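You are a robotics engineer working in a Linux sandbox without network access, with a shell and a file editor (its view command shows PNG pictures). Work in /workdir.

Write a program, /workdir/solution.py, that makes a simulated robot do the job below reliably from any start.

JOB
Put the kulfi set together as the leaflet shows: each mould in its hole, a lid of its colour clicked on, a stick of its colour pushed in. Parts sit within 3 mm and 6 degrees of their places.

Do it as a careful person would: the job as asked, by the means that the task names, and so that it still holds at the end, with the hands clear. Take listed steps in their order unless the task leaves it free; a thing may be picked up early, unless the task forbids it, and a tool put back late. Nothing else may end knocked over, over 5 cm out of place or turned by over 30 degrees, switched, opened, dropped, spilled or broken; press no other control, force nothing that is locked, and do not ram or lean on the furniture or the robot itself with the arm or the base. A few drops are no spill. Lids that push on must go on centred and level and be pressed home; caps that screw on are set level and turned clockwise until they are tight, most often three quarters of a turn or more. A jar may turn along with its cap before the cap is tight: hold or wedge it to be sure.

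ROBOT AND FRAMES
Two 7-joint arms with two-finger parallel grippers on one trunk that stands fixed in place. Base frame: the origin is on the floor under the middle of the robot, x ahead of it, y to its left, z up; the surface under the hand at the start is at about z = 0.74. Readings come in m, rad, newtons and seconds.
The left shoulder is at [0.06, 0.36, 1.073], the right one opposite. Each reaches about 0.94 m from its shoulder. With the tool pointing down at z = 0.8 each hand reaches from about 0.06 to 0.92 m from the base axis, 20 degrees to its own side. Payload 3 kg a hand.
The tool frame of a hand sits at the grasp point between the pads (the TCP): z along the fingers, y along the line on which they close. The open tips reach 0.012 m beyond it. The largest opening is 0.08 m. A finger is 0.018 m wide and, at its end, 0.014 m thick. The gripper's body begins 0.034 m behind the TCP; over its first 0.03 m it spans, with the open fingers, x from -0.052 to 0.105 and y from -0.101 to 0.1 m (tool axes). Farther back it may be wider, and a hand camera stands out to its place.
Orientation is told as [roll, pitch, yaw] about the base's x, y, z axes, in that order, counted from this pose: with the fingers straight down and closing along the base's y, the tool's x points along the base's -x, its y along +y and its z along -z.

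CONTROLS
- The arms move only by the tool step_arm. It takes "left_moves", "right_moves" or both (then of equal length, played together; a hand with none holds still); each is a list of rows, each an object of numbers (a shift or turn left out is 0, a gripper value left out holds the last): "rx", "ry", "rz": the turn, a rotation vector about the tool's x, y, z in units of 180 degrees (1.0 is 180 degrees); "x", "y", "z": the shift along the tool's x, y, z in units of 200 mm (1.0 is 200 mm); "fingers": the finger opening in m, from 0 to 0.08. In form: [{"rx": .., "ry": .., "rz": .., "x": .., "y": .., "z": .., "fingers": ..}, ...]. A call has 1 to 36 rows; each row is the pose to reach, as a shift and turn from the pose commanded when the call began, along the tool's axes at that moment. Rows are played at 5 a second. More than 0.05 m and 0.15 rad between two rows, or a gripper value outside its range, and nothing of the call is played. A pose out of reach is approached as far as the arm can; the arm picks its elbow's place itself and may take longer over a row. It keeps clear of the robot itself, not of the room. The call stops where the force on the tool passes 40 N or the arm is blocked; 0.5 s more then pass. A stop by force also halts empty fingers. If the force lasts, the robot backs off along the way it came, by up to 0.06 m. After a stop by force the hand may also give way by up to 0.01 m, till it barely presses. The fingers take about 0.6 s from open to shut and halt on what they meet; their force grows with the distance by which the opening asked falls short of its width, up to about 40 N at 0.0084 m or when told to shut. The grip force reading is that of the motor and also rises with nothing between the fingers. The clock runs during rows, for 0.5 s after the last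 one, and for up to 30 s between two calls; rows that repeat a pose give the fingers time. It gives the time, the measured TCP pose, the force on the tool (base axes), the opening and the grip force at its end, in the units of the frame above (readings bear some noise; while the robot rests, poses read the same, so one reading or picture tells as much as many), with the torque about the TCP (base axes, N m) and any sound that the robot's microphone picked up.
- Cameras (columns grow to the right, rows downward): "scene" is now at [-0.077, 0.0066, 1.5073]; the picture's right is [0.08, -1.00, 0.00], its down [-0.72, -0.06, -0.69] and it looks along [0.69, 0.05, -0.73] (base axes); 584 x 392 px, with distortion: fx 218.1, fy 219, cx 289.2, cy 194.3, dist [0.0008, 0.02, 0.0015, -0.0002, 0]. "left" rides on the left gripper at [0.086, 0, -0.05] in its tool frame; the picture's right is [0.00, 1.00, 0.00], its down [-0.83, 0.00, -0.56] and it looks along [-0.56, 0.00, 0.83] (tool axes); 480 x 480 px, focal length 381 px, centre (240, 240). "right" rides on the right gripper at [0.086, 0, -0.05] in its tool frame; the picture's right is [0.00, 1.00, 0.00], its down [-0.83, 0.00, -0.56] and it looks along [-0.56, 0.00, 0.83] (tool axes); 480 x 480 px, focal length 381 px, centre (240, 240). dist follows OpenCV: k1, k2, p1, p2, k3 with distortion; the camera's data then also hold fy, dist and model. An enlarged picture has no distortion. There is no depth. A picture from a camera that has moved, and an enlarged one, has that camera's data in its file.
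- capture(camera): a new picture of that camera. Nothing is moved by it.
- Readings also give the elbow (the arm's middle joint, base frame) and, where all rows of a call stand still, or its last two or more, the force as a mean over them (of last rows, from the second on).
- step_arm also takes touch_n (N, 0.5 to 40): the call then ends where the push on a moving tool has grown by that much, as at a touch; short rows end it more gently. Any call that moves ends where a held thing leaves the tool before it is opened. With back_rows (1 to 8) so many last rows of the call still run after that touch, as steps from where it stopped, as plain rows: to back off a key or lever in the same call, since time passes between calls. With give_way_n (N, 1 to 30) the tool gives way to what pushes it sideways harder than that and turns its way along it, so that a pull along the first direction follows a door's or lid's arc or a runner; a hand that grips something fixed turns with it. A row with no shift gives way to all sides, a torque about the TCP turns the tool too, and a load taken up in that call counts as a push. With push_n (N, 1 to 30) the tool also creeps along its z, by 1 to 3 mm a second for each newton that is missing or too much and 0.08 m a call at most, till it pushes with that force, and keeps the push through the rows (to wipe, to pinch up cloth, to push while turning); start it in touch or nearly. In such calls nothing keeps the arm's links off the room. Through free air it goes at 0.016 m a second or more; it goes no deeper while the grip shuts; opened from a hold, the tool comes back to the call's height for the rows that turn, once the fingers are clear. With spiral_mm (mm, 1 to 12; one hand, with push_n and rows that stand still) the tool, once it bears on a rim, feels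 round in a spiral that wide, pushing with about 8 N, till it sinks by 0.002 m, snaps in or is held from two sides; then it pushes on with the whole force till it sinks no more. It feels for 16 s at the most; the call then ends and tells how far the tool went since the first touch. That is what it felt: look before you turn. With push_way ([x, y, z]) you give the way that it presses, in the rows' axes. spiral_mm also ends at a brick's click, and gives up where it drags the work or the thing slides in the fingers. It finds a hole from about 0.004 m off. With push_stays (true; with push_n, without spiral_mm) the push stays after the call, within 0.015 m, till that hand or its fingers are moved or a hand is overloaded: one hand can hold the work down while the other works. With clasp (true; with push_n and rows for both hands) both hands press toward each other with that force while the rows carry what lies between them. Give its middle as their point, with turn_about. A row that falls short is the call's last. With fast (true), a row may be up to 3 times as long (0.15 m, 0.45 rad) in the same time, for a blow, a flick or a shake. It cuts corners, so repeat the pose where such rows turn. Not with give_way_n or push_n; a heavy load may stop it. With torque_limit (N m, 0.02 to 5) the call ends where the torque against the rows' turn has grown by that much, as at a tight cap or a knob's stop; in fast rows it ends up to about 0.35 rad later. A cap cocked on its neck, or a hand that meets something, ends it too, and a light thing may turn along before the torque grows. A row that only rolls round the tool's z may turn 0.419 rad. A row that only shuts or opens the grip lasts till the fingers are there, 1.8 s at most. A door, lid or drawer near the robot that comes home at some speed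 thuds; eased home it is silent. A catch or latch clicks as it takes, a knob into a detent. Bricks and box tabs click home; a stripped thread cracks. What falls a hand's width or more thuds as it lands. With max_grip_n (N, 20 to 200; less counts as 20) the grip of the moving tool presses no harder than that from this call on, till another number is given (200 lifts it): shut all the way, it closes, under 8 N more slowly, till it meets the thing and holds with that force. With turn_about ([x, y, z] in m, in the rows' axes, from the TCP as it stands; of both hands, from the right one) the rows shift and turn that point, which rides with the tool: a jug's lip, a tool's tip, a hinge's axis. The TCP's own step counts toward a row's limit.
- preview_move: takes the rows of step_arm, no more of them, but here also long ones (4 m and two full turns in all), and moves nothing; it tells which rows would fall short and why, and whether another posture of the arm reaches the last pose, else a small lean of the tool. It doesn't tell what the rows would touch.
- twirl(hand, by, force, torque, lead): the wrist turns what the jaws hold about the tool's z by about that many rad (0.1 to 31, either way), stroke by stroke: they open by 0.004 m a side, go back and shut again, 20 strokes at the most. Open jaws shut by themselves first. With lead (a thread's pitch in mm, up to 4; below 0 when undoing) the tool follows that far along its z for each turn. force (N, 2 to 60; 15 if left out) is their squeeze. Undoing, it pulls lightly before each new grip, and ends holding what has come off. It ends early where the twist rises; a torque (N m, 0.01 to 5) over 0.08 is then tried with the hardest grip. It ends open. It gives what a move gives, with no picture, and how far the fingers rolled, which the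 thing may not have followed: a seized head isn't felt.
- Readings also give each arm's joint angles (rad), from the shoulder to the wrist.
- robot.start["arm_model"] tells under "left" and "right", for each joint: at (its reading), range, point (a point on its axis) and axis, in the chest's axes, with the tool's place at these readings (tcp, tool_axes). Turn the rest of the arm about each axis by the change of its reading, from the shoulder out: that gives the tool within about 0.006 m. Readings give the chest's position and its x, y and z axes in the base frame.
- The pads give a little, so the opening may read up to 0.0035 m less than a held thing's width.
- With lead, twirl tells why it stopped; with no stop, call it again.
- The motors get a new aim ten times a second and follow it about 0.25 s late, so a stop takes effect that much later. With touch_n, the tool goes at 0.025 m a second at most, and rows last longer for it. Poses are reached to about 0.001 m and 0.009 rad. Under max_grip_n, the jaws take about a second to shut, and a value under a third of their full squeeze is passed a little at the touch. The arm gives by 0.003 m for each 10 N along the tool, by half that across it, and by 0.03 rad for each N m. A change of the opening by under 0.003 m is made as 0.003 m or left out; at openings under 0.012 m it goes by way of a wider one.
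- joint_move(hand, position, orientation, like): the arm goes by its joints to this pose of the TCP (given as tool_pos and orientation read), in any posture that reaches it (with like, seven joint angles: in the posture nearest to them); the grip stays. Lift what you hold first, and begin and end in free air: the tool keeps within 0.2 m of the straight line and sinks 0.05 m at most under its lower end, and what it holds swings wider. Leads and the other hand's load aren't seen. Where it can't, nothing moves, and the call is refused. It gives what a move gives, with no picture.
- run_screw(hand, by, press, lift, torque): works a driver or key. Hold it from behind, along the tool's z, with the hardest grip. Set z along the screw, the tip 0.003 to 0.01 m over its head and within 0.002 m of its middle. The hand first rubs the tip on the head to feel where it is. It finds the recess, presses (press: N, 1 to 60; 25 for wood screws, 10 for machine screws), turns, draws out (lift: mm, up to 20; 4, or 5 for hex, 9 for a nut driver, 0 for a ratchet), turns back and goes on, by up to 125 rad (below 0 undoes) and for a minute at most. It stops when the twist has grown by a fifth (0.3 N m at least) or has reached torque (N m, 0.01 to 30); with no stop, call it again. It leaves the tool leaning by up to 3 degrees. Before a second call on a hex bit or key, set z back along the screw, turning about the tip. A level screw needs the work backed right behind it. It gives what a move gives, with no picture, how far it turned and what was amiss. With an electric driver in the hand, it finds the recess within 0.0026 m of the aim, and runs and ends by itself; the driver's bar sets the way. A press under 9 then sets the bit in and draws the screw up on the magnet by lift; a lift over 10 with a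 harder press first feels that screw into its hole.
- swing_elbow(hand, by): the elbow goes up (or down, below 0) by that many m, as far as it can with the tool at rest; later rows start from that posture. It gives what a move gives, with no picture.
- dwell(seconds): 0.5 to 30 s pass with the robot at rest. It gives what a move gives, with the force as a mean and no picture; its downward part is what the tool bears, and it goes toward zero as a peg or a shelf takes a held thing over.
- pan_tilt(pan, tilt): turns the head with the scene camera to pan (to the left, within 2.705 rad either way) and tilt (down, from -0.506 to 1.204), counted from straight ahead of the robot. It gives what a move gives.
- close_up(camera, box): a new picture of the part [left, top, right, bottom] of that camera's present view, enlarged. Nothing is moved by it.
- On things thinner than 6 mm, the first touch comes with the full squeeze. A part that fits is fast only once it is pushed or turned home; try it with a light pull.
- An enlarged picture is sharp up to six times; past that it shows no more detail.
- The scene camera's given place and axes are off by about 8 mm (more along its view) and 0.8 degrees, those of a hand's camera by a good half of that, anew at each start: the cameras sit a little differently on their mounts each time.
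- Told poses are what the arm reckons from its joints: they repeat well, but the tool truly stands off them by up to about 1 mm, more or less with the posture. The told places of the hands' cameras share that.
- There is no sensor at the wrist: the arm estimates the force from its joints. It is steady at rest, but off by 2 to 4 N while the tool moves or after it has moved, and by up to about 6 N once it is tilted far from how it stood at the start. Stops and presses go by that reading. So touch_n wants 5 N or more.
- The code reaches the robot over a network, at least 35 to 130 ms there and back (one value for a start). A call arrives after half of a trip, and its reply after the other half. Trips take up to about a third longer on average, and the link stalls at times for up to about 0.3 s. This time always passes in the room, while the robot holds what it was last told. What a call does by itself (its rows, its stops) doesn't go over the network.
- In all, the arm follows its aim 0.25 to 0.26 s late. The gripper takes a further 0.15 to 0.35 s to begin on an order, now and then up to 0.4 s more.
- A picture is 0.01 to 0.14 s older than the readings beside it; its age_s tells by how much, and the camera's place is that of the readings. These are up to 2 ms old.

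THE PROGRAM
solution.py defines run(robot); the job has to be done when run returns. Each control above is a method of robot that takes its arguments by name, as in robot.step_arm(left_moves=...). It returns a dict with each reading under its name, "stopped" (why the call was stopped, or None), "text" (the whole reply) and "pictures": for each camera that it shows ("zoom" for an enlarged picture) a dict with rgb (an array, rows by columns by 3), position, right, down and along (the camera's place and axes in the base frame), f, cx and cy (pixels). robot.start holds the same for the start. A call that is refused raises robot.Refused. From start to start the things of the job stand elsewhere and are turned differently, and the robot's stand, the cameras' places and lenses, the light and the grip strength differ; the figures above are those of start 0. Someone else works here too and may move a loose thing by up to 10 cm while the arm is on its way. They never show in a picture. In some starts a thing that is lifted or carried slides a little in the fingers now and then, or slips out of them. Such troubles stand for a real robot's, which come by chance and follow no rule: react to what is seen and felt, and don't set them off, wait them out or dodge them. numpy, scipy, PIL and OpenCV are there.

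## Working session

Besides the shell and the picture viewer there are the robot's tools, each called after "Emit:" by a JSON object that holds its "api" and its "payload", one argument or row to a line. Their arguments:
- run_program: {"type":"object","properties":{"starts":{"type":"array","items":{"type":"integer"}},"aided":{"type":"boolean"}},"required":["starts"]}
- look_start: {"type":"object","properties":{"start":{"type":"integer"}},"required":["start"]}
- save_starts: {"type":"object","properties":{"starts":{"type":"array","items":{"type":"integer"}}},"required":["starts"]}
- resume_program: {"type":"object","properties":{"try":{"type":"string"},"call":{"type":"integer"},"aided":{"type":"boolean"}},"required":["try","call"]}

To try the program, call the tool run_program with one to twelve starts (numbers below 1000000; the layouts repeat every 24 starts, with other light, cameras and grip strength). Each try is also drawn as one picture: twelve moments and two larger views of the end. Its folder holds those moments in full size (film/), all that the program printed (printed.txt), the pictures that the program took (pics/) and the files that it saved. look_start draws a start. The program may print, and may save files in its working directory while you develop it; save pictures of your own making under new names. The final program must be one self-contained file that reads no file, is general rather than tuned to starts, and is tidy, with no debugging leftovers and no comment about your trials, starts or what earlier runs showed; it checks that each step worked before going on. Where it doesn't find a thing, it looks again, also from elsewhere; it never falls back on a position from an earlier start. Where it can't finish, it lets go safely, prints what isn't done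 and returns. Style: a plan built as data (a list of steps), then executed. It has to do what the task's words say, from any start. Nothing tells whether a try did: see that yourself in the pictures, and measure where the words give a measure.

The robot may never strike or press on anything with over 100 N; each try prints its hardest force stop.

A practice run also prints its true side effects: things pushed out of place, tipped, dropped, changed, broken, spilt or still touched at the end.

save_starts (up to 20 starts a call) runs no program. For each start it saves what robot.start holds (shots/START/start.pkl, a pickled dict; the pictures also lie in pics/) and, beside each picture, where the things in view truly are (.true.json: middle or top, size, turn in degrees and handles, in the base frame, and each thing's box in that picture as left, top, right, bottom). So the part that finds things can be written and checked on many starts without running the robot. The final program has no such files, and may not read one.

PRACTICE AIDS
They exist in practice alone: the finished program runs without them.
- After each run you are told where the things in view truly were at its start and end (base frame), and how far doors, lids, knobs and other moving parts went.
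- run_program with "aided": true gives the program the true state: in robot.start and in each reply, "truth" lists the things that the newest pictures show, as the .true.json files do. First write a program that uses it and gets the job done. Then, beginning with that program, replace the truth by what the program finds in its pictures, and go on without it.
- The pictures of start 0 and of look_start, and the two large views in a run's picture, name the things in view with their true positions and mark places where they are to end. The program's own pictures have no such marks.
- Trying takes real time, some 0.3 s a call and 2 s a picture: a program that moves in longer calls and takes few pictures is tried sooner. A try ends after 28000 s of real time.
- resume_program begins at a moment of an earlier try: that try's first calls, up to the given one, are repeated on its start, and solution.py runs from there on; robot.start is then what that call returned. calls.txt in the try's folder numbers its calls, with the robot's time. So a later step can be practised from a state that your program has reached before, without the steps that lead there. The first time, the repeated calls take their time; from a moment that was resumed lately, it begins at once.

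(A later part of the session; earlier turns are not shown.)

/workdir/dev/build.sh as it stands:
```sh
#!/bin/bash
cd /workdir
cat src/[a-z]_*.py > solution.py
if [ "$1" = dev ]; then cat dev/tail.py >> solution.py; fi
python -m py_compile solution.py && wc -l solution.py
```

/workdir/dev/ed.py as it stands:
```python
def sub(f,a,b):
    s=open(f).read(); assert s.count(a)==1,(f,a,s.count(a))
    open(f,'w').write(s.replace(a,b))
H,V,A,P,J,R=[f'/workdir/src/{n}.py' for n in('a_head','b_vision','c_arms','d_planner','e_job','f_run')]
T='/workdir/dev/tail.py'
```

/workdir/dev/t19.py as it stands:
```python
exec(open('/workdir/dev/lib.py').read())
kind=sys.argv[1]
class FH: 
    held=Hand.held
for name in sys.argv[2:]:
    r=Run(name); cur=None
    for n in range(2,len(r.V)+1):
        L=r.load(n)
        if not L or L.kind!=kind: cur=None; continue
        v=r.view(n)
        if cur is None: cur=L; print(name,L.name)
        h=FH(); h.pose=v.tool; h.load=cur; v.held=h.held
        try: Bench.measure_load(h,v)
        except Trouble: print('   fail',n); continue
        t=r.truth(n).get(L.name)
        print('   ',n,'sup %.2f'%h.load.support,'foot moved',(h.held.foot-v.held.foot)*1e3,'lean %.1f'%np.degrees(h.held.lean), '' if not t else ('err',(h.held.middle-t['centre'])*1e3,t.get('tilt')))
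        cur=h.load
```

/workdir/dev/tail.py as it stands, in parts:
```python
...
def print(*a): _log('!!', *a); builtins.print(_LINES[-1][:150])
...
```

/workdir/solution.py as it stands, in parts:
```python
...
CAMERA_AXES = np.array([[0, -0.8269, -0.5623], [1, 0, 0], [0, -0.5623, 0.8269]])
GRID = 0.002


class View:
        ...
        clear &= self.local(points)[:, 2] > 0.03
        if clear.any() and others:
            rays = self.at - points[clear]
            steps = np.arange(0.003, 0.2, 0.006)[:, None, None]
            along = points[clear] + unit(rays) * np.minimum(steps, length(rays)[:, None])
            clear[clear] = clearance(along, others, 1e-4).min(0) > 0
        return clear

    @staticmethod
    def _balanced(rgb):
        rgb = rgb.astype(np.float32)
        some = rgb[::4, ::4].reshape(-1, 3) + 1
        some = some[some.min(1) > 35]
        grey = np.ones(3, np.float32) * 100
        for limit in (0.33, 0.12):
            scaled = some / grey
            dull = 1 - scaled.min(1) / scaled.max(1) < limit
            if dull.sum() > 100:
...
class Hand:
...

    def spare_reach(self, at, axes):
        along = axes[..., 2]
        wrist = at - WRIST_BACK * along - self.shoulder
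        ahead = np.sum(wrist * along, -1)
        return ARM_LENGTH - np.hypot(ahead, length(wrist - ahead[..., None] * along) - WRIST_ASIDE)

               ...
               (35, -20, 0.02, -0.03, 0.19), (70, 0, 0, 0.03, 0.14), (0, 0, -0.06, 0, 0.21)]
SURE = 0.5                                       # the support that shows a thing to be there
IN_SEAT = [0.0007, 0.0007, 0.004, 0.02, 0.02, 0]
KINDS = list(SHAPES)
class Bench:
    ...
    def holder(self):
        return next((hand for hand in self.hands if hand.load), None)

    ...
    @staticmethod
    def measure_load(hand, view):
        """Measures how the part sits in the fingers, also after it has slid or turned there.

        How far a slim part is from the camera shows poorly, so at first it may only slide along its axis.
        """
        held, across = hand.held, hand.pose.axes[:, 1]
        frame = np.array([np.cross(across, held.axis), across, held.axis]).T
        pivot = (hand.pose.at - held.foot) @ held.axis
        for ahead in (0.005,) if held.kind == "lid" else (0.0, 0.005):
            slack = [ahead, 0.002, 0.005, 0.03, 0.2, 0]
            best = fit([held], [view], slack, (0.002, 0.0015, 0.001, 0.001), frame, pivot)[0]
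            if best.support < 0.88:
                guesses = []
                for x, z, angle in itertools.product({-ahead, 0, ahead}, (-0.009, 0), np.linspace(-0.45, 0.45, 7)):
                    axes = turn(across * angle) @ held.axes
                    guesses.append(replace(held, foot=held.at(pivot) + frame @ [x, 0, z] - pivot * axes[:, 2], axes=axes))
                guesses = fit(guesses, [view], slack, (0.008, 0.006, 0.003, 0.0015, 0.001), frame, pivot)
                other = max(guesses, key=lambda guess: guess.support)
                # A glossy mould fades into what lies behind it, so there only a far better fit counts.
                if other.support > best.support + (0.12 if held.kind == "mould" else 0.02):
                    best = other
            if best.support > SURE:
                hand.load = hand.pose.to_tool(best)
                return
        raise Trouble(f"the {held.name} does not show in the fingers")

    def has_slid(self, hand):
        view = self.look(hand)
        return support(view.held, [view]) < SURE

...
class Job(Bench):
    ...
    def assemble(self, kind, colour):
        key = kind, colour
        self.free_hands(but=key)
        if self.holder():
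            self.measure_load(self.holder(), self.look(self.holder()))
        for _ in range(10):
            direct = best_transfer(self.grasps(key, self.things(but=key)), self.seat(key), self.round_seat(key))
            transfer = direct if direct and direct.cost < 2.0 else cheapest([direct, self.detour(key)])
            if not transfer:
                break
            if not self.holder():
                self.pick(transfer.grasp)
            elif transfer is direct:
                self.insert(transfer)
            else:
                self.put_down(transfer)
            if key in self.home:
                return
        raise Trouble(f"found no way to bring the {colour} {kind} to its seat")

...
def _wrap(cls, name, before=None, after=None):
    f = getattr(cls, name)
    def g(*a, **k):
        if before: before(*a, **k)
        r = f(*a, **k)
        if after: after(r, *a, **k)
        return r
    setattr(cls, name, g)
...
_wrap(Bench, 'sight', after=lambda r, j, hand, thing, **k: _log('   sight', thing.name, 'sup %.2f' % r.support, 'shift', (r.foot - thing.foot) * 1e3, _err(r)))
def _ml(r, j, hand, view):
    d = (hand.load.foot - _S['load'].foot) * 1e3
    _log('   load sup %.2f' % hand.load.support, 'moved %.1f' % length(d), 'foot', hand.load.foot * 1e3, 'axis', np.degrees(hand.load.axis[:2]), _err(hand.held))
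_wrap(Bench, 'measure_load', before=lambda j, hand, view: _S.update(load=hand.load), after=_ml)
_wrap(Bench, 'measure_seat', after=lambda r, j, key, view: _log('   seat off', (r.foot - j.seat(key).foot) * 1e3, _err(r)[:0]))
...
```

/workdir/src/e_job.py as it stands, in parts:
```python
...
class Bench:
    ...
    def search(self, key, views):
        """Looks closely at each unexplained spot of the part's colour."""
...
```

View /workdir/dev/v.png

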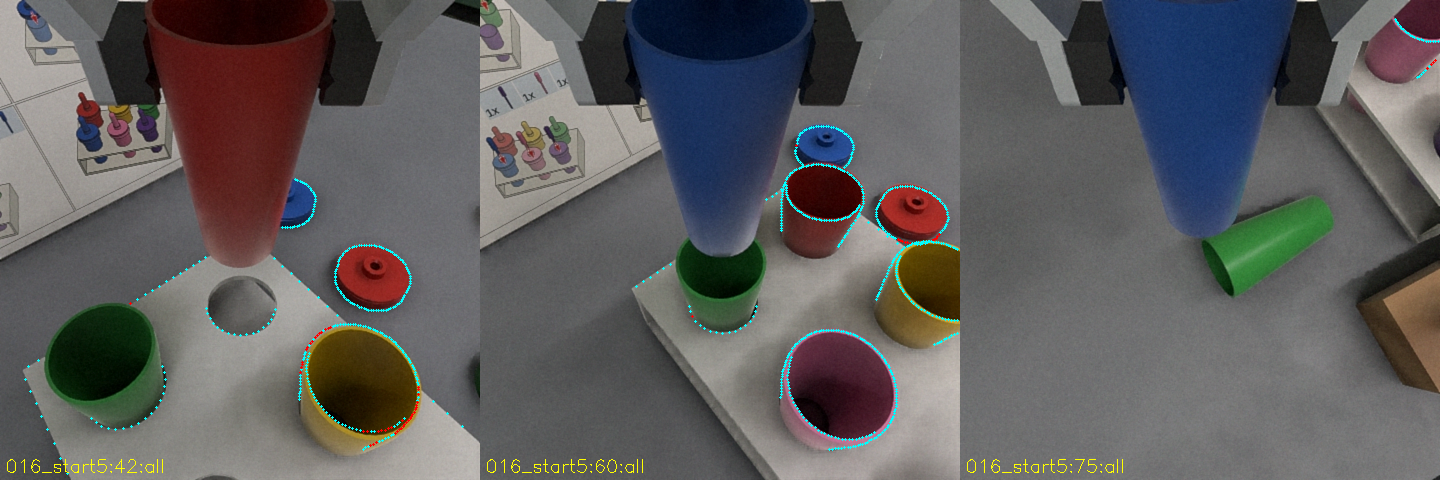

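Emit:
{"api": "run_program", "payload": {
  "starts": [1,2,5,6,7,8],
  "aided": true
}}

```text
start 1: the program crashed; ended at 137 s after 73 calls; force stops 0; side effects: kulfi mould green is still touched; picture: runs/017_start1/film.png
truly, at the start (base frame, m): kulfi stand middle [0.806, 0.02, 0.765], turned 165.0 degrees; red mould middle [0.67, 0.276, 0.78], turned -94.0 degrees; red stick middle [0.575, -0.042, 0.791], turned -98.0 degrees; yellow mould middle [0.649, 0.208, 0.78], turned -179.0 degrees; yellow stick middle [0.595, 0.091, 0.791], turned -98.0 degrees; green mould middle [0.765, 0.189, 0.78], turned 177.0 degrees; green stick middle [0.569, -0.087, 0.791], turned -98.0 degrees; blue mould middle [0.832, 0.336, 0.78], turned -3.0 degrees; blue stick middle [0.582, 0.002, 0.791], turned -98.0 degrees; pink mould middle [0.749, 0.368, 0.78], turned 34.0 degrees; pink stick middle [0.563, -0.131, 0.791], turned -98.0 degrees; purple mould middle [0.568, 0.277, 0.78], turned -96.0 degrees; purple stick middle [0.588, 0.047, 0.791], turned -98.0 degrees; red lid middle [0.897, -0.198, 0.749], turned 156.0 degrees; yellow lid middle [0.928, -0.325, 0.749], turned 140.0 degrees; green lid middle [0.679, -0.141, 0.749], turned -96.0 degrees
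truly, at the end (base frame, m): kulfi stand middle [0.7, 0.005, 0.765], turned -104.0 degrees; red mould middle [0.67, 0.276, 0.78], turned -94.0 degrees; red stick middle [0.575, -0.042, 0.791], turned -98.0 degrees; yellow mould middle [0.649, 0.208, 0.78], turned -179.0 degrees; yellow stick middle [0.595, 0.091, 0.791], turned -98.0 degrees; green mould middle [0.765, 0.188, 0.897], turned 176.0 degrees; green stick middle [0.569, -0.087, 0.791], turned -98.0 degrees; blue mould middle [0.832, 0.336, 0.78], turned -3.0 degrees; blue stick middle [0.582, 0.002, 0.791], turned -98.0 degrees; pink mould middle [0.749, 0.368, 0.78], turned 34.0 degrees; pink stick middle [0.563, -0.131, 0.791], turned -98.0 degrees; purple mould middle [0.568, 0.277, 0.78], turned -96.0 degrees; purple stick middle [0.588, 0.047, 0.791], turned -98.0 degrees; red lid middle [0.897, -0.198, 0.749], turned 156.0 degrees; yellow lid middle [0.928, -0.325, 0.749], turned 140.0 degrees; green lid middle [0.679, -0.141, 0.749], turned -96.0 degrees
[137s p29] !! END cpu 16 home 0
Traceback (most recent call last):
  File "solution.py", line 1788, in run
    _run(_Robot(robot))
    ~~~~^^^^^^^^^^^^^^^
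  File "solution.py", line 1701, in run
    remaining = remaining or carry_out(job, make_plan(job.colours))
                             ~~~~~~~~~^^^^^^^^^^^^^^^^^^^^^^^^^^^^^
  File "solution.py", line 1690, in carry_out
    step.action(job, *step.part)
    ~~~~~~~~~~~^^^^^^^^^^^^^^^^^
  File "solution.py", line 1626, in assemble
    self.pick(transfer.grasp)
    ~~~~~~~~~^^^^^^^^^^^^^^^^
  File "solution.py", line 1742, in g
    r = f(*a, **k)
  File "solution.py", line 1414, in pick
    self.measure_load(hand, self.look(hand))
    ~~~~~~~~~~~~~~~~~^^^^^^^^^^^^^^^^^^^^^^^
  File "solution.py", line 1742, in g
    r = f(*a, **k)
TypeError: Bench.measure_load() takes 2 positional arguments but 3 were given

start 2: the program crashed; ended at 106 s after 58 calls; force stops 0; side effects: kulfi lid blue is still touched; picture: runs/017_start2/film.png
truly, at the start (base frame, m): kulfi stand middle [0.789, 0.126, 0.765], turned 97.0 degrees; red mould middle [0.663, 0.267, 0.78], turned -75.0 degrees; red stick middle [0.549, 0.011, 0.791], turned -90.0 degrees; yellow mould middle [0.615, 0.424, 0.78], turned -17.0 degrees; yellow stick middle [0.549, 0.146, 0.791], turned -90.0 degrees; green mould middle [0.616, 0.136, 0.78], turned 178.0 degrees; green stick middle [0.549, -0.034, 0.791], turned -90.0 degrees; blue mould middle [0.549, 0.293, 0.78], turned -52.0 degrees; blue stick middle [0.549, 0.056, 0.791], turned -90.0 degrees; pink mould middle [0.477, 0.078, 0.78], turned -174.0 degrees; pink stick middle [0.549, -0.079, 0.791], turned -90.0 degrees; purple mould middle [0.76, 0.3, 0.78], turned 7.0 degrees; purple stick middle [0.549, 0.101, 0.791], turned -90.0 degrees; red lid middle [0.666, -0.163, 0.749], turned -94.0 degrees; yellow lid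 middle [0.64, -0.237, 0.749], turned -98.0 degrees; green lid middle [0.861, -0.396, 0.749], turned 40.0 degrees
truly, at the end (base frame, m): kulfi stand middle [0.789, 0.126, 0.765], turned 97.0 degrees; red mould middle [0.663, 0.267, 0.78], turned -75.0 degrees; red stick middle [0.549, 0.011, 0.791], turned -90.0 degrees; yellow mould middle [0.615, 0.424, 0.78], turned -17.0 degrees; yellow stick middle [0.549, 0.146, 0.791], turned -90.0 degrees; green mould middle [0.616, 0.136, 0.78], turned 178.0 degrees; green stick middle [0.549, -0.034, 0.791], turned -90.0 degrees; blue mould middle [0.549, 0.293, 0.78], turned -52.0 degrees; blue stick middle [0.549, 0.056, 0.791], turned -90.0 degrees; pink mould middle [0.477, 0.078, 0.78], turned -174.0 degrees; pink stick middle [0.549, -0.079, 0.791], turned -90.0 degrees; purple stick middle [0.549, 0.101, 0.791], turned -90.0 degrees; red lid middle [0.666, -0.163, 0.749], turned -94.0 degrees; yellow lid middle [0.64, -0.237, 0.749], turned -98.0 degrees; green lid middle [0.861, -0.396, 0.749], turned 40.0 degrees; blue lid middle [0.729, -0.06, 0.865], turned -7.0 degrees
[106s p26] !! END cpu 16 home 0
Traceback (most recent call last):
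  File "solution.py", line 1788, in run
    _run(_Robot(robot))
    ~~~~^^^^^^^^^^^^^^^
  File "solution.py", line 1701, in run
    remaining = remaining or carry_out(job, make_plan(job.colours))
                             ~~~~~~~~~^^^^^^^^^^^^^^^^^^^^^^^^^^^^^
  File "solution.py", line 1690, in carry_out
    step.action(job, *step.part)
    ~~~~~~~~~~~^^^^^^^^^^^^^^^^^
  File "solution.py", line 1577, in draw_stand_near
    self.move_aside(blocking[0].key, way[2::2])
    ~~~~~~~~~~~~~~~^^^^^^^^^^^^^^^^^^^^^^^^^^^^
  File "solution.py", line 1557, in move_aside
    self.pick(transfer.grasp)
    ~~~~~~~~~^^^^^^^^^^^^^^^^
  File "solution.py", line 1742, in g
    r = f(*a, **k)
  File "solution.py", line 1414, in pick
    self.measure_load(hand, self.look(hand))
    ~~~~~~~~~~~~~~~~~^^^^^^^^^^^^^^^^^^^^^^^
  File "solution.py", line 1742, in g
    r = f(*a, **k)
TypeError: Bench.measure_load() takes 2 positional arguments but 3 were given

start 5: the program crashed; ended at 128 s after 70 calls; force stops 0; side effects: kulfi mould green is still touched; picture: runs/017_start5/film.png
truly, at the start (base frame, m): kulfi stand middle [0.698, 0.034, 0.765], turned -160.0 degrees; red mould middle [0.663, 0.209, 0.78], turned -96.0 degrees; red stick middle [0.506, -0.028, 0.791], turned -93.0 degrees; yellow mould middle [0.52, 0.183, 0.78], turned 174.0 degrees; yellow stick middle [0.514, 0.107, 0.791], turned -93.0 degrees; green mould middle [0.489, 0.271, 0.78], turned 167.0 degrees; green stick middle [0.504, -0.073, 0.791], turned -93.0 degrees; blue mould middle [0.733, 0.313, 0.78], turned 76.0 degrees; blue stick middle [0.509, 0.017, 0.791], turned -93.0 degrees; pink mould middle [0.593, 0.378, 0.78], turned 99.0 degrees; pink stick middle [0.502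, -0.118, 0.791], turned -93.0 degrees; purple mould middle [0.785, 0.216, 0.78], turned -19.0 degrees; purple stick middle [0.511, 0.062, 0.791], turned -93.0 degrees; red lid middle [0.718, -0.135, 0.749], turned -105.0 degrees; yellow lid middle [0.677, -0.272, 0.749], turned 120.0 degrees; green lid middle [0.61, -0.138, 0.749], turned 88.0 degrees
truly, at the end (base frame, m): kulfi stand middle [0.67, 0.005, 0.765], turned -180.0 degrees; red mould middle [0.663, 0.209, 0.78], turned -96.0 degrees; red stick middle [0.506, -0.028, 0.791], turned -93.0 degrees; yellow mould middle [0.52, 0.183, 0.78], turned 174.0 degrees; yellow stick middle [0.514, 0.107, 0.791], turned -93.0 degrees; green mould middle [0.489, 0.271, 0.896], turned 167.0 degrees; green stick middle [0.504, -0.073, 0.791], turned -93.0 degrees; blue mould middle [0.733, 0.313, 0.78], turned 76.0 degrees; blue stick middle [0.509, 0.017, 0.791], turned -93.0 degrees; pink mould middle [0.593, 0.378, 0.78], turned 99.0 degrees; pink stick middle [0.502, -0.118, 0.791], turned -93.0 degrees; purple mould middle [0.785, 0.216, 0.78], turned -19.0 degrees; purple stick middle [0.511, 0.062, 0.791], turned -93.0 degrees; red lid middle [0.718, -0.135, 0.749], turned -105.0 degrees; yellow lid middle [0.677, -0.272, 0.749], turned 120.0 degrees; green lid middle [0.61, -0.138, 0.749], turned 88.0 degrees
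[128s p29] !! END cpu 15 home 0
Traceback (most recent call last):
  File "solution.py", line 1788, in run
    _run(_Robot(robot))
    ~~~~^^^^^^^^^^^^^^^
  File "solution.py", line 1701, in run
    remaining = remaining or carry_out(job, make_plan(job.colours))
                             ~~~~~~~~~^^^^^^^^^^^^^^^^^^^^^^^^^^^^^
  File "solution.py", line 1690, in carry_out
    step.action(job, *step.part)
    ~~~~~~~~~~~^^^^^^^^^^^^^^^^^
  File "solution.py", line 1626, in assemble
    self.pick(transfer.grasp)
    ~~~~~~~~~^^^^^^^^^^^^^^^^
  File "solution.py", line 1742, in g
    r = f(*a, **k)
  File "solution.py", line 1414, in pick
    self.measure_load(hand, self.look(hand))
    ~~~~~~~~~~~~~~~~~^^^^^^^^^^^^^^^^^^^^^^^
  File "solution.py", line 1742, in g
    r = f(*a, **k)
TypeError: Bench.measure_load() takes 2 positional arguments but 3 were given

start 6: the program crashed; ended at 136 s after 72 calls; force stops 0; side effects: kulfi lid blue is still touched; picture: runs/017_start6/film.png
truly, at the start (base frame, m): kulfi stand middle [0.792, -0.05, 0.765], turned 82.0 degrees; red mould middle [0.568, 0.315, 0.78], turned -6.0 degrees; red stick middle [0.514, 0.086, 0.791], turned -87.0 degrees; yellow mould middle [0.691, 0.296, 0.78], turned -30.0 degrees; yellow stick middle [0.508, 0.221, 0.791], turned -87.0 degrees; green mould middle [0.833, 0.11, 0.78], turned -171.0 degrees; green stick middle [0.516, 0.042, 0.791], turned -87.0 degrees; blue mould middle [0.688, 0.194, 0.78], turned 62.0 degrees; blue stick middle [0.512, 0.131, 0.791], turned -87.0 degrees; pink mould middle [0.644, 0.389, 0.78], turned 163.0 degrees; pink stick middle [0.519, -0.003, 0.791], turned -87.0 degrees; purple mould middle [0.567, 0.436, 0.78], turned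 155.0 degrees; purple stick middle [0.51, 0.176, 0.791], turned -87.0 degrees; red lid middle [0.548, -0.335, 0.749], turned 14.0 degrees; yellow lid middle [0.769, -0.357, 0.749], turned 130.0 degrees; green lid middle [0.641, -0.294, 0.749], turned 162.0 degrees
truly, at the end (base frame, m): kulfi stand middle [0.686, 0.01, 0.765], turned 122.0 degrees; red mould middle [0.568, 0.315, 0.78], turned -6.0 degrees; red stick middle [0.514, 0.086, 0.791], turned -87.0 degrees; yellow mould middle [0.691, 0.296, 0.78], turned -30.0 degrees; yellow stick middle [0.508, 0.221, 0.791], turned -87.0 degrees; green mould middle [0.833, 0.11, 0.78], turned -171.0 degrees; green stick middle [0.516, 0.042, 0.791], turned -87.0 degrees; blue mould middle [0.688, 0.194, 0.78], turned 62.0 degrees; blue stick middle [0.512, 0.131, 0.791], turned -87.0 degrees; pink mould middle [0.644, 0.389, 0.78], turned 163.0 degrees; pink stick middle [0.519, -0.003, 0.791], turned -87.0 degrees; purple mould middle [0.567, 0.436, 0.78], turned 155.0 degrees; purple stick middle [0.51, 0.176, 0.791], turned -87.0 degrees; red lid middle [0.548, -0.335, 0.749], turned 14.0 degrees; yellow lid middle [0.769, -0.357, 0.749], turned 130.0 degrees; green lid middle [0.641, -0.294, 0.749], turned 162.0 degrees
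[136s p29] !! END cpu 21 home 0
Traceback (most recent call last):
  File "solution.py", line 1788, in run
    _run(_Robot(robot))
    ~~~~^^^^^^^^^^^^^^^
  File "solution.py", line 1701, in run
    remaining = remaining or carry_out(job, make_plan(job.colours))
                             ~~~~~~~~~^^^^^^^^^^^^^^^^^^^^^^^^^^^^^
  File "solution.py", line 1690, in carry_out
    step.action(job, *step.part)
    ~~~~~~~~~~~^^^^^^^^^^^^^^^^^
  File "solution.py", line 1613, in clear_stand
    self.move_aside(lid.key, moulds)
    ~~~~~~~~~~~~~~~^^^^^^^^^^^^^^^^^
  File "solution.py", line 1557, in move_aside
    self.pick(transfer.grasp)
    ~~~~~~~~~^^^^^^^^^^^^^^^^
  File "solution.py", line 1742, in g
    r = f(*a, **k)
  File "solution.py", line 1414, in pick
    self.measure_load(hand, self.look(hand))
    ~~~~~~~~~~~~~~~~~^^^^^^^^^^^^^^^^^^^^^^^
  File "solution.py", line 1742, in g
    r = f(*a, **k)
TypeError: Bench.measure_load() takes 2 positional arguments but 3 were given

start 7: the program crashed; ended at 180 s after 95 calls; force stops 0; side effects: kulfi mould green is still touched; picture: runs/017_start7/film.png
truly, at the start (base frame, m): kulfi stand middle [0.732, 0.074, 0.765], turned -125.0 degrees; red mould middle [0.554, 0.214, 0.78], turned -79.0 degrees; red stick middle [0.52, -0.02, 0.791], turned -103.0 degrees; yellow mould middle [0.691, 0.346, 0.78], turned -134.0 degrees; yellow stick middle [0.551, 0.112, 0.791], turned -103.0 degrees; green mould middle [0.582, 0.429, 0.78], turned 90.0 degrees; green stick middle [0.51, -0.064, 0.791], turned -103.0 degrees; blue mould middle [0.683, 0.251, 0.78], turned -12.0 degrees; blue stick middle [0.53, 0.024, 0.791], turned -103.0 degrees; pink mould middle [0.494, 0.289, 0.78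], turned -40.0 degrees; pink stick middle [0.5, -0.108, 0.791], turned -103.0 degrees; purple mould middle [0.739, 0.501, 0.78], turned -57.0 degrees; purple stick middle [0.541, 0.068, 0.791], turned -103.0 degrees; red lid middle [0.796, -0.263, 0.749], turned 79.0 degrees; yellow lid middle [0.636, -0.14, 0.749], turned 147.0 degrees; green lid middle [0.875, -0.338, 0.749], turned 19.0 degrees
truly, at the end (base frame, m): kulfi stand middle [0.679, 0.002, 0.765], turned -107.0 degrees; red mould middle [0.554, 0.214, 0.78], turned -79.0 degrees; red stick middle [0.52, -0.02, 0.791], turned -103.0 degrees; yellow mould middle [0.691, 0.346, 0.78], turned -134.0 degrees; yellow stick middle [0.551, 0.112, 0.791], turned -103.0 degrees; green mould middle [0.582, 0.429, 0.897], turned 91.0 degrees; green stick middle [0.51, -0.064, 0.791], turned -103.0 degrees; blue mould middle [0.683, 0.251, 0.78], turned -12.0 degrees; blue stick middle [0.53, 0.024, 0.791], turned -103.0 degrees; pink mould middle [0.494, 0.289, 0.78], turned -40.0 degrees; pink stick middle [0.5, -0.108, 0.791], turned -103.0 degrees; purple mould middle [0.739, 0.501, 0.78], turned -57.0 degrees; purple stick middle [0.541, 0.068, 0.791], turned -103.0 degrees; red lid middle [0.796, -0.263, 0.749], turned 79.0 degrees; yellow lid middle [0.636, -0.14, 0.749], turned 147.0 degrees; green lid middle [0.875, -0.338, 0.749], turned 19.0 degrees
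[100s p24] !! draw the stand into reach: the white stand is not where it was
[179s p41] !! END cpu 19 home 0
Traceback (most recent call last):
  File "solution.py", line 1788, in run
    _run(_Robot(robot))
    ~~~~^^^^^^^^^^^^^^^
  File "solution.py", line 1701, in run
    remaining = remaining or carry_out(job, make_plan(job.colours))
                             ~~~~~~~~~^^^^^^^^^^^^^^^^^^^^^^^^^^^^^
  File "solution.py", line 1690, in carry_out
    step.action(job, *step.part)
    ~~~~~~~~~~~^^^^^^^^^^^^^^^^^
  File "solution.py", line 1626, in assemble
    self.pick(transfer.grasp)
    ~~~~~~~~~^^^^^^^^^^^^^^^^
  File "solution.py", line 1742, in g
    r = f(*a, **k)
  File "solution.py", line 1414, in pick
    self.measure_load(hand, self.look(hand))
    ~~~~~~~~~~~~~~~~~^^^^^^^^^^^^^^^^^^^^^^^
  File "solution.py", line 1742, in g
    r = f(*a, **k)
TypeError: Bench.measure_load() takes 2 positional arguments but 3 were given

start 8: the program crashed; ended at 133 s after 80 calls; force stops 0; side effects: kulfi mould green is still touched; picture: runs/017_start8/film.png
truly, at the start (base frame, m): kulfi stand middle [0.778, 0.086, 0.765], turned 54.0 degrees; red mould middle [0.772, 0.362, 0.78], turned -24.0 degrees; red stick middle [0.501, 0.101, 0.791], turned -91.0 degrees; yellow mould middle [0.516, 0.434, 0.78], turned 86.0 degrees; yellow stick middle [0.502, 0.236, 0.791], turned -91.0 degrees; green mould middle [0.67, 0.511, 0.78], turned 70.0 degrees; green stick middle [0.5, 0.056, 0.791], turned -91.0 degrees; blue mould middle [0.579, 0.069, 0.78], turned -36.0 degrees; blue stick middle [0.501, 0.146, 0.791], turned -91.0 degrees; pink mould middle [0.779, 0.279, 0.78], turned -140.0 degrees; pink stick middle [0.5, 0.011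, 0.791], turned -91.0 degrees; purple mould middle [0.635, 0.281, 0.78], turned -83.0 degrees; purple stick middle [0.502, 0.191, 0.791], turned -91.0 degrees; red lid middle [0.639, -0.184, 0.749], turned -93.0 degrees; yellow lid middle [0.849, -0.1, 0.749], turned 51.0 degrees; green lid middle [0.764, -0.244, 0.749], turned -145.0 degrees
truly, at the end (base frame, m): kulfi stand middle [0.689, 0.055, 0.765], turned 84.0 degrees; red mould middle [0.772, 0.362, 0.78], turned -24.0 degrees; red stick middle [0.501, 0.101, 0.791], turned -91.0 degrees; yellow mould middle [0.516, 0.434, 0.78], turned 86.0 degrees; yellow stick middle [0.502, 0.236, 0.791], turned -91.0 degrees; green mould middle [0.67, 0.511, 0.897], turned 70.0 degrees; green stick middle [0.5, 0.056, 0.791], turned -91.0 degrees; blue mould middle [0.579, 0.069, 0.78], turned -36.0 degrees; blue stick middle [0.501, 0.146, 0.791], turned -91.0 degrees; pink mould middle [0.779, 0.279, 0.78], turned -140.0 degrees; pink stick middle [0.5, 0.011, 0.791], turned -91.0 degrees; purple mould middle [0.635, 0.281, 0.78], turned -83.0 degrees; purple stick middle [0.502, 0.191, 0.791], turned -91.0 degrees; red lid middle [0.639, -0.184, 0.749], turned -93.0 degrees; yellow lid middle [0.849, -0.1, 0.749], turned 51.0 degrees; green lid middle [0.764, -0.244, 0.749], turned -145.0 degrees
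[133s p29] !! END cpu 16 home 0
Traceback (most recent call last):
  File "solution.py", line 1788, in run
    _run(_Robot(robot))
    ~~~~^^^^^^^^^^^^^^^
  File "solution.py", line 1701, in run
    remaining = remaining or carry_out(job, make_plan(job.colours))
                             ~~~~~~~~~^^^^^^^^^^^^^^^^^^^^^^^^^^^^^
  File "solution.py", line 1690, in carry_out
    step.action(job, *step.part)
    ~~~~~~~~~~~^^^^^^^^^^^^^^^^^
  File "solution.py", line 1626, in assemble
    self.pick(transfer.grasp)
    ~~~~~~~~~^^^^^^^^^^^^^^^^
  File "solution.py", line 1742, in g
    r = f(*a, **k)
  File "solution.py", line 1414, in pick
    self.measure_load(hand, self.look(hand))
    ~~~~~~~~~~~~~~~~~^^^^^^^^^^^^^^^^^^^^^^^
  File "solution.py", line 1742, in g
    r = f(*a, **k)
TypeError: Bench.measure_load() takes 2 positional arguments but 3 were given
```

```bash
cd /workdir && cat > /tmp/e6.py <<'EOF'
exec(open('/workdir/dev/ed.py').read())
import re
s=open(J).read()
a=s.index('    @staticmethod\n    def measure_load(hand, view):'); b=s.index('    def has_slid(self, hand):')
body=s[a:b]; s=s[:a]+s[b:]
body=body.replace('    @staticmethod\n','').replace('measure_load(hand, view)','measure_load(self, view)').replace('hand.','self.')
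s=s.replace('self.measure_load(hand, ','hand.measure_load(').replace('self.measure_load(self.holder(), ','self.holder().measure_load(')
line="SURE = 0.5                                       # the support that shows a thing to be there\n"
s=s.replace(line,'')
open(J,'w').write(s)
sub(A,'    def spare_reach(self, at, axes):',body+'    def spare_reach(self, at, axes):')
sub(V,'GRID = 0.002\n','GRID = 0.002\nSURE = 0.5   # the support that shows a thing to be there\n')
sub(T,"def _ml(r, j, hand, view):","def _ml(r, hand, view):")
sub(T,"_wrap(Bench, 'measure_load', before=lambda j, hand, view:","_wrap(Hand, 'measure_load', before=lambda hand, view:")
EOF
python /tmp/e6.py; sed -i 's/Bench.measure_load/Hand.measure_load/' dev/t19.py dev/t20.py; grep -n measure_load src/*.py; dev/build.sh dev; python -m pyflakes solution.py 2>&1 | head
```

```text
src/c_arms.py:77:    def measure_load(self, view):
src/e_job.py:269:        hand.measure_load(self.look(hand))
src/e_job.py:282:        hand.measure_load(view)
src/e_job.py:311:            hand.measure_load(view)
src/e_job.py:474:            self.holder().measure_load(self.look(self.holder()))
1790 solution.py
python3.13: No module named pyflakes
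```

Emit:
{"api": "run_program", "payload": {
  "starts": [2,5],
  "aided": true
}}

```text
start 2: the program ran to its end; ended at 806 s after 510 calls; force stops 0; side effects: none; picture: runs/018_start2/film.png
truly, at the start (base frame, m): kulfi stand middle [0.789, 0.126, 0.765], turned 97.0 degrees; red mould middle [0.663, 0.267, 0.78], turned -75.0 degrees; red stick middle [0.549, 0.011, 0.791], turned -90.0 degrees; yellow mould middle [0.615, 0.424, 0.78], turned -17.0 degrees; yellow stick middle [0.549, 0.146, 0.791], turned -90.0 degrees; green mould middle [0.616, 0.136, 0.78], turned 178.0 degrees; green stick middle [0.549, -0.034, 0.791], turned -90.0 degrees; blue mould middle [0.549, 0.293, 0.78], turned -52.0 degrees; blue stick middle [0.549, 0.056, 0.791], turned -90.0 degrees; pink mould middle [0.477, 0.078, 0.78], turned -174.0 degrees; pink stick middle [0.549, -0.079, 0.791], turned -90.0 degrees; purple mould middle [0.76, 0.3, 0.78], turned 7.0 degrees; purple stick middle [0.549, 0.101, 0.791], turned -90.0 degrees; red lid middle [0.666, -0.163, 0.749], turned -94.0 degrees; yellow lid middle [0.64, -0.237, 0.749], turned -98.0 degrees; green lid middle [0.861, -0.396, 0.749], turned 40.0 degrees
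truly, at the end (base frame, m): kulfi stand middle [0.684, -0.01, 0.765], turned 77.0 degrees; red mould middle [0.733, 0.05, 0.788], turned -95.0 degrees; red stick middle [0.734, 0.05, 0.826], turned -79.0 degrees; yellow mould middle [0.719, -0.017, 0.788], turned -48.0 degrees; yellow stick middle [0.718, -0.018, 0.826], turned -90.0 degrees; green mould middle [0.703, -0.085, 0.788], turned 80.0 degrees; green stick middle [0.703, -0.086, 0.826], turned -100.0 degrees; blue mould middle [0.665, 0.066, 0.788], turned -63.0 degrees; blue stick middle [0.665, 0.066, 0.826], turned -79.0 degrees; pink mould middle [0.649, -0.002, 0.788], turned 155.0 degrees; pink stick middle [0.649, -0.002, 0.826], turned -60.0 degrees; purple mould middle [0.634, -0.071, 0.788], turned -2.0 degrees; purple stick middle [0.634, -0.072, 0.826], turned -101.0 degrees; red lid middle [0.733, 0.05, 0.829], turned -124.0 degrees; yellow lid middle [0.719, -0.017, 0.829], turned -120.0 degrees; green lid middle [0.703, -0.085, 0.829], turned 84.0 degrees
[499s p106] !! fit the blue lid: the blue lid is not where it was
[806s p165] !! The kulfi set is put together.
[806s p165] !! END cpu 42 home 18

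start 5: the program ran to its end; ended at 701 s after 465 calls; force stops 0; side effects: none; picture: runs/018_start5/film.png
truly, at the start (base frame, m): kulfi stand middle [0.698, 0.034, 0.765], turned -160.0 degrees; red mould middle [0.663, 0.209, 0.78], turned -96.0 degrees; red stick middle [0.506, -0.028, 0.791], turned -93.0 degrees; yellow mould middle [0.52, 0.183, 0.78], turned 174.0 degrees; yellow stick middle [0.514, 0.107, 0.791], turned -93.0 degrees; green mould middle [0.489, 0.271, 0.78], turned 167.0 degrees; green stick middle [0.504, -0.073, 0.791], turned -93.0 degrees; blue mould middle [0.733, 0.313, 0.78], turned 76.0 degrees; blue stick middle [0.509, 0.017, 0.791], turned -93.0 degrees; pink mould middle [0.593, 0.378, 0.78], turned 99.0 degrees; pink stick middle [0.502, -0.118, 0.791], turned -93.0 degrees; purple mould middle [0.785, 0.216, 0.78], turned -19.0 degrees; purple stick middle [0.511, 0.062, 0.791], turned -93.0 degrees; red lid middle [0.718, -0.135, 0.749], turned -105.0 degrees; yellow lid middle [0.677, -0.272, 0.749], turned 120.0 degrees; green lid middle [0.61, -0.138, 0.749], turned 88.0 degrees
truly, at the end (base frame, m): kulfi stand middle [0.669, 0.005, 0.765], turned -180.0 degrees; red mould middle [0.74, -0.029, 0.788], turned -88.0 degrees; red stick middle [0.74, -0.028, 0.826], turned -72.0 degrees; yellow mould middle [0.67, -0.03, 0.788], turned 137.0 degrees; yellow stick middle [0.671, -0.029, 0.826], turned -105.0 degrees; green mould middle [0.6, -0.03, 0.788], turned 147.0 degrees; green stick middle [0.6, -0.03, 0.826], turned -83.0 degrees; blue mould middle [0.739, 0.041, 0.788], turned 79.0 degrees; blue stick middle [0.739, 0.041, 0.826], turned -122.0 degrees; pink mould middle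 [0.669, 0.04, 0.788], turned 90.0 degrees; pink stick middle [0.669, 0.04, 0.826], turned -82.0 degrees; purple mould middle [0.599, 0.04, 0.788], turned -36.0 degrees; purple stick middle [0.6, 0.04, 0.826], turned -92.0 degrees; red lid middle [0.74, -0.029, 0.829], turned -145.0 degrees; yellow lid middle [0.67, -0.03, 0.829], turned 115.0 degrees; green lid middle [0.6, -0.03, 0.829], turned 31.0 degrees
[701s p147] !! The kulfi set is put together.
[701s p147] !! END cpu 35 home 18
```

```bash
cd /workdir && cat > dev/brief.py <<'EOF'
import sys,glob,re
for d in sorted(sum([glob.glob(f'/workdir/runs/{a}*') for a in sys.argv[1:]],[])):
    try: L=open(d+'/log.txt').read().split('\n')
    except FileNotFoundError: continue
    out=[]; cur=None; tries=0; notes=[]
    def flush():
        if cur and (tries>1 or notes): out.append(f'{cur} tries {tries} '+' | '.join(notes))
    for l in L:
        m=re.match(r'\[(\d+)s p(\d+)\] PICK (\w+ \w+) (\w+)',l)
        if m: flush(); cur=f'p{m[2]} {m[3]} {m[4]}'; tries=0; notes=[]
        elif 'seat off' in l: tries+=1
        elif any(k in l for k in ('SHORT','SLID','PUT','!!','FIND ALL')) and 'END' not in l and 'put together' not in l:
            (notes if cur else out).append(l[:95])
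        elif 'load sup' in l:
            s=float(re.search(r'sup ([\d.]+)',l)[1]); mv=float(re.search(r'moved ([\d.]+)',l)[1])
            if s<0.7 or mv>5: notes.append(f"load {l.split(']')[0][1:]} sup {s} mv {mv}")
        elif 'sight' in l or 'seated' in l:
            s=float(re.search(r'sup ([\d.]+)',l)[1])
            if 0<s<0.62: notes.append(l[:60])
    flush()
    print(d.split('/')[-1], L[-2][:60]); print('\n'.join('    '+o[:420] for o in out))
EOF
python dev/brief.py 018; grep -A9 "PICK .* stick" runs/018_start2/log.txt | grep -v sight | cut -c1-130 | head -60
```

```text
018_start2 [806s p165] !! END cpu 42 home 18
    [81s p22] FIND ALL
    p22 blue lid left tries 0 [103s p26]  PUT cost 1.10 [700. 360. 740.] lean 0 yaw -70 tilt 10
    p88 purple lid right tries 2 
    p104 blue lid left tries 0 [499s p106] !! fit the blue lid: the blue lid is not where it was | [534s p116] FIND ALL
018_start5 [701s p147] !! END cpu 35 home 18
    [76s p22] FIND ALL
    p89 pink lid right tries 2 
[570s p123] PICK green stick right cost 0.00 w 13 at [548.6 -34.2 745. ] lean 1 yaw 80 tilt -0
[589s p127]    load sup 0.89 moved 1.4 foot [-1.5  0.2 76.7] axis [ 1.3 -0.1] err[-0.  -0.5  0. ]
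[589s p127]  INSERT cost 0.00 [703.2 -86.9 780. ] yaw 70 tilt -1
[592s p128]    load sup 0.91 moved 0.6 foot [-2.  -0.2 76.7] axis [1.7 0.2] err[ 0.7 -0.2 -0.7]
[592s p128]    seat off [-0.6 -0.8 -0.1] 
[601s p128]    stop touch 7.0 heard None z 0.8559 F [-1.1, 0.1, 1.2] gap 0.0123
[603s p128]    stop touch 14 heard None z 0.8559 F [-0.5, -1.6, 2.2] gap 0.0123
--
[605s p129] PICK yellow stick left cost 0.00 w 13 at [548.  144.6 745. ] lean 1 yaw -70 tilt -0
[624s p133]    load sup 0.91 moved 1.4 foot [-0.1  0.8 75.3] axis [-1.3 -0.9] err[-0.6 -1.6 -0.4]
[624s p133]  INSERT cost 0.00 [718.1 -18.5 780. ] yaw -70 tilt 1
[627s p134]    load sup 0.91 moved 1.0 foot [ 0.7  0.2 75.3] axis [-1.9 -0.4] err[-1.3 -1.2  0.3]
[627s p134]    seat off [-1.   0.4  0.6] 
[636s p134]    stop touch 7.0 heard None z 0.8561 F [0.5, -0.3, 2.6] gap 0.0122
[639s p134]    stop touch 14 heard None z 0.8559 F [-0.2, -2.3, 1.4] gap 0.0122
--
[641s p135] PICK red stick left cost 0.00 w 13 at [551.6   9.2 745.1] lean 3 yaw -80 tilt -0
[653s p139]    load sup 0.91 moved 2.3 foot [ 0.7  0.6 77.4] axis [-1.5 -0.7] err[-0.4 -3.  -1. ]
[653s p139]  INSERT cost 0.00 [733.1  49.9 780. ] yaw -70 tilt 1
[656s p140]    load sup 0.90 moved 0.6 foot [ 1.   0.1 77.3] axis [-1.7 -0.4] err[-0.3 -2.2 -1.1]
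[656s p140]    seat off [-0.6 -0.7  0.1] 
[665s p140]    stop touch 7.0 heard None z 0.8566 F [0.7, 0.4, 3.4] gap 0.0123
[667s p140]    stop touch 14 heard None z 0.8568 F [0.9, 0.4, 4.1] gap 0.0123
--
[670s p141] PICK purple stick left cost 0.00 w 13 at [548.7  99.8 745. ] lean 1 yaw -70 tilt -0
[682s p145]    load sup 0.90 moved 3.5 foot [-0.4  0.3 76.8] axis [-0.9 -0.3] err[-1.  -1.8 -0.4]
[682s p145]  INSERT cost 0.00 [634.8 -72.  780. ] yaw -80 tilt 1
[684s p146]    load sup 0.91 moved 0.1 foot [-0.5  0.3 76.8] axis [-0.9 -0.4] err[-1.3 -1.8  0. ]
[684s p146]    seat off [-1.6  0.3 -0.2] 
[693s p146]    stop touch 7.0 heard None z 0.8569 F [1.2, -0.5, 1.8] gap 0.0122
[695s p146]    stop touch 14 heard None z 0.8569 F [-0.1, -1.1, 3.9] gap 0.0122
--
[697s p147] PICK pink stick right cost 0.00 w 13 at [547.1 -80.7 745. ] lean 0 yaw 60 tilt -0
[716s p151]    load sup 0.90 moved 0.6 foot [-2.4 -1.1 73.5] axis [2.5 0.7] err[-0.7 -3.4  2.6]
[716s p151]  INSERT cost 0.00 [649.7  -3.6 780. ] yaw 90 tilt -2
[718s p152]    load sup 0.91 moved 0.5 foot [-2.7 -0.7 73.6] axis [2.7 0.4] err[ 0.8 -3.3  2.2]
[718s p152]    seat off [1.2 0.2 0.9] 
[727s p152]    stop touch 7.0 heard None z 0.8558 F [0.9, -1.8, 1.9] gap 0.0123
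[729s p152]    stop touch 14 heard None z 0.8558 F [-1.2, -2.1, 1.2] gap 0.0123
--
[732s p153] PICK blue stick left cost 0.00 w 13 at [548.4  55.2 745. ] lean 2 yaw -80 tilt -0
[750s p157]    load sup 0.90 moved 2.7 foot [ 0.5  0.6 76.6] axis [-1.4 -0.7] err[-0.9 -1.8 -1. ]
[750s p157]  INSERT cost 0.00 [664.7  64.8 780. ] yaw -70 tilt 1
[752s p158]    load sup 0.90 moved 0.1 foot [ 0.4  0.5 76.7] axis [-1.3 -0.6] err[-0.6 -2.  -1.1]
[752s p158]    seat off [-1.3  0.8  0.3] 
[762s p158]    stop touch 7.0 heard None z 0.8563 F [0.2, 0.4, 2.4] gap 0.0123
[764s p158]    stop touch 14 heard None z 0.8561 F [0.8, 0.9, 3.3] gap 0.0123
```

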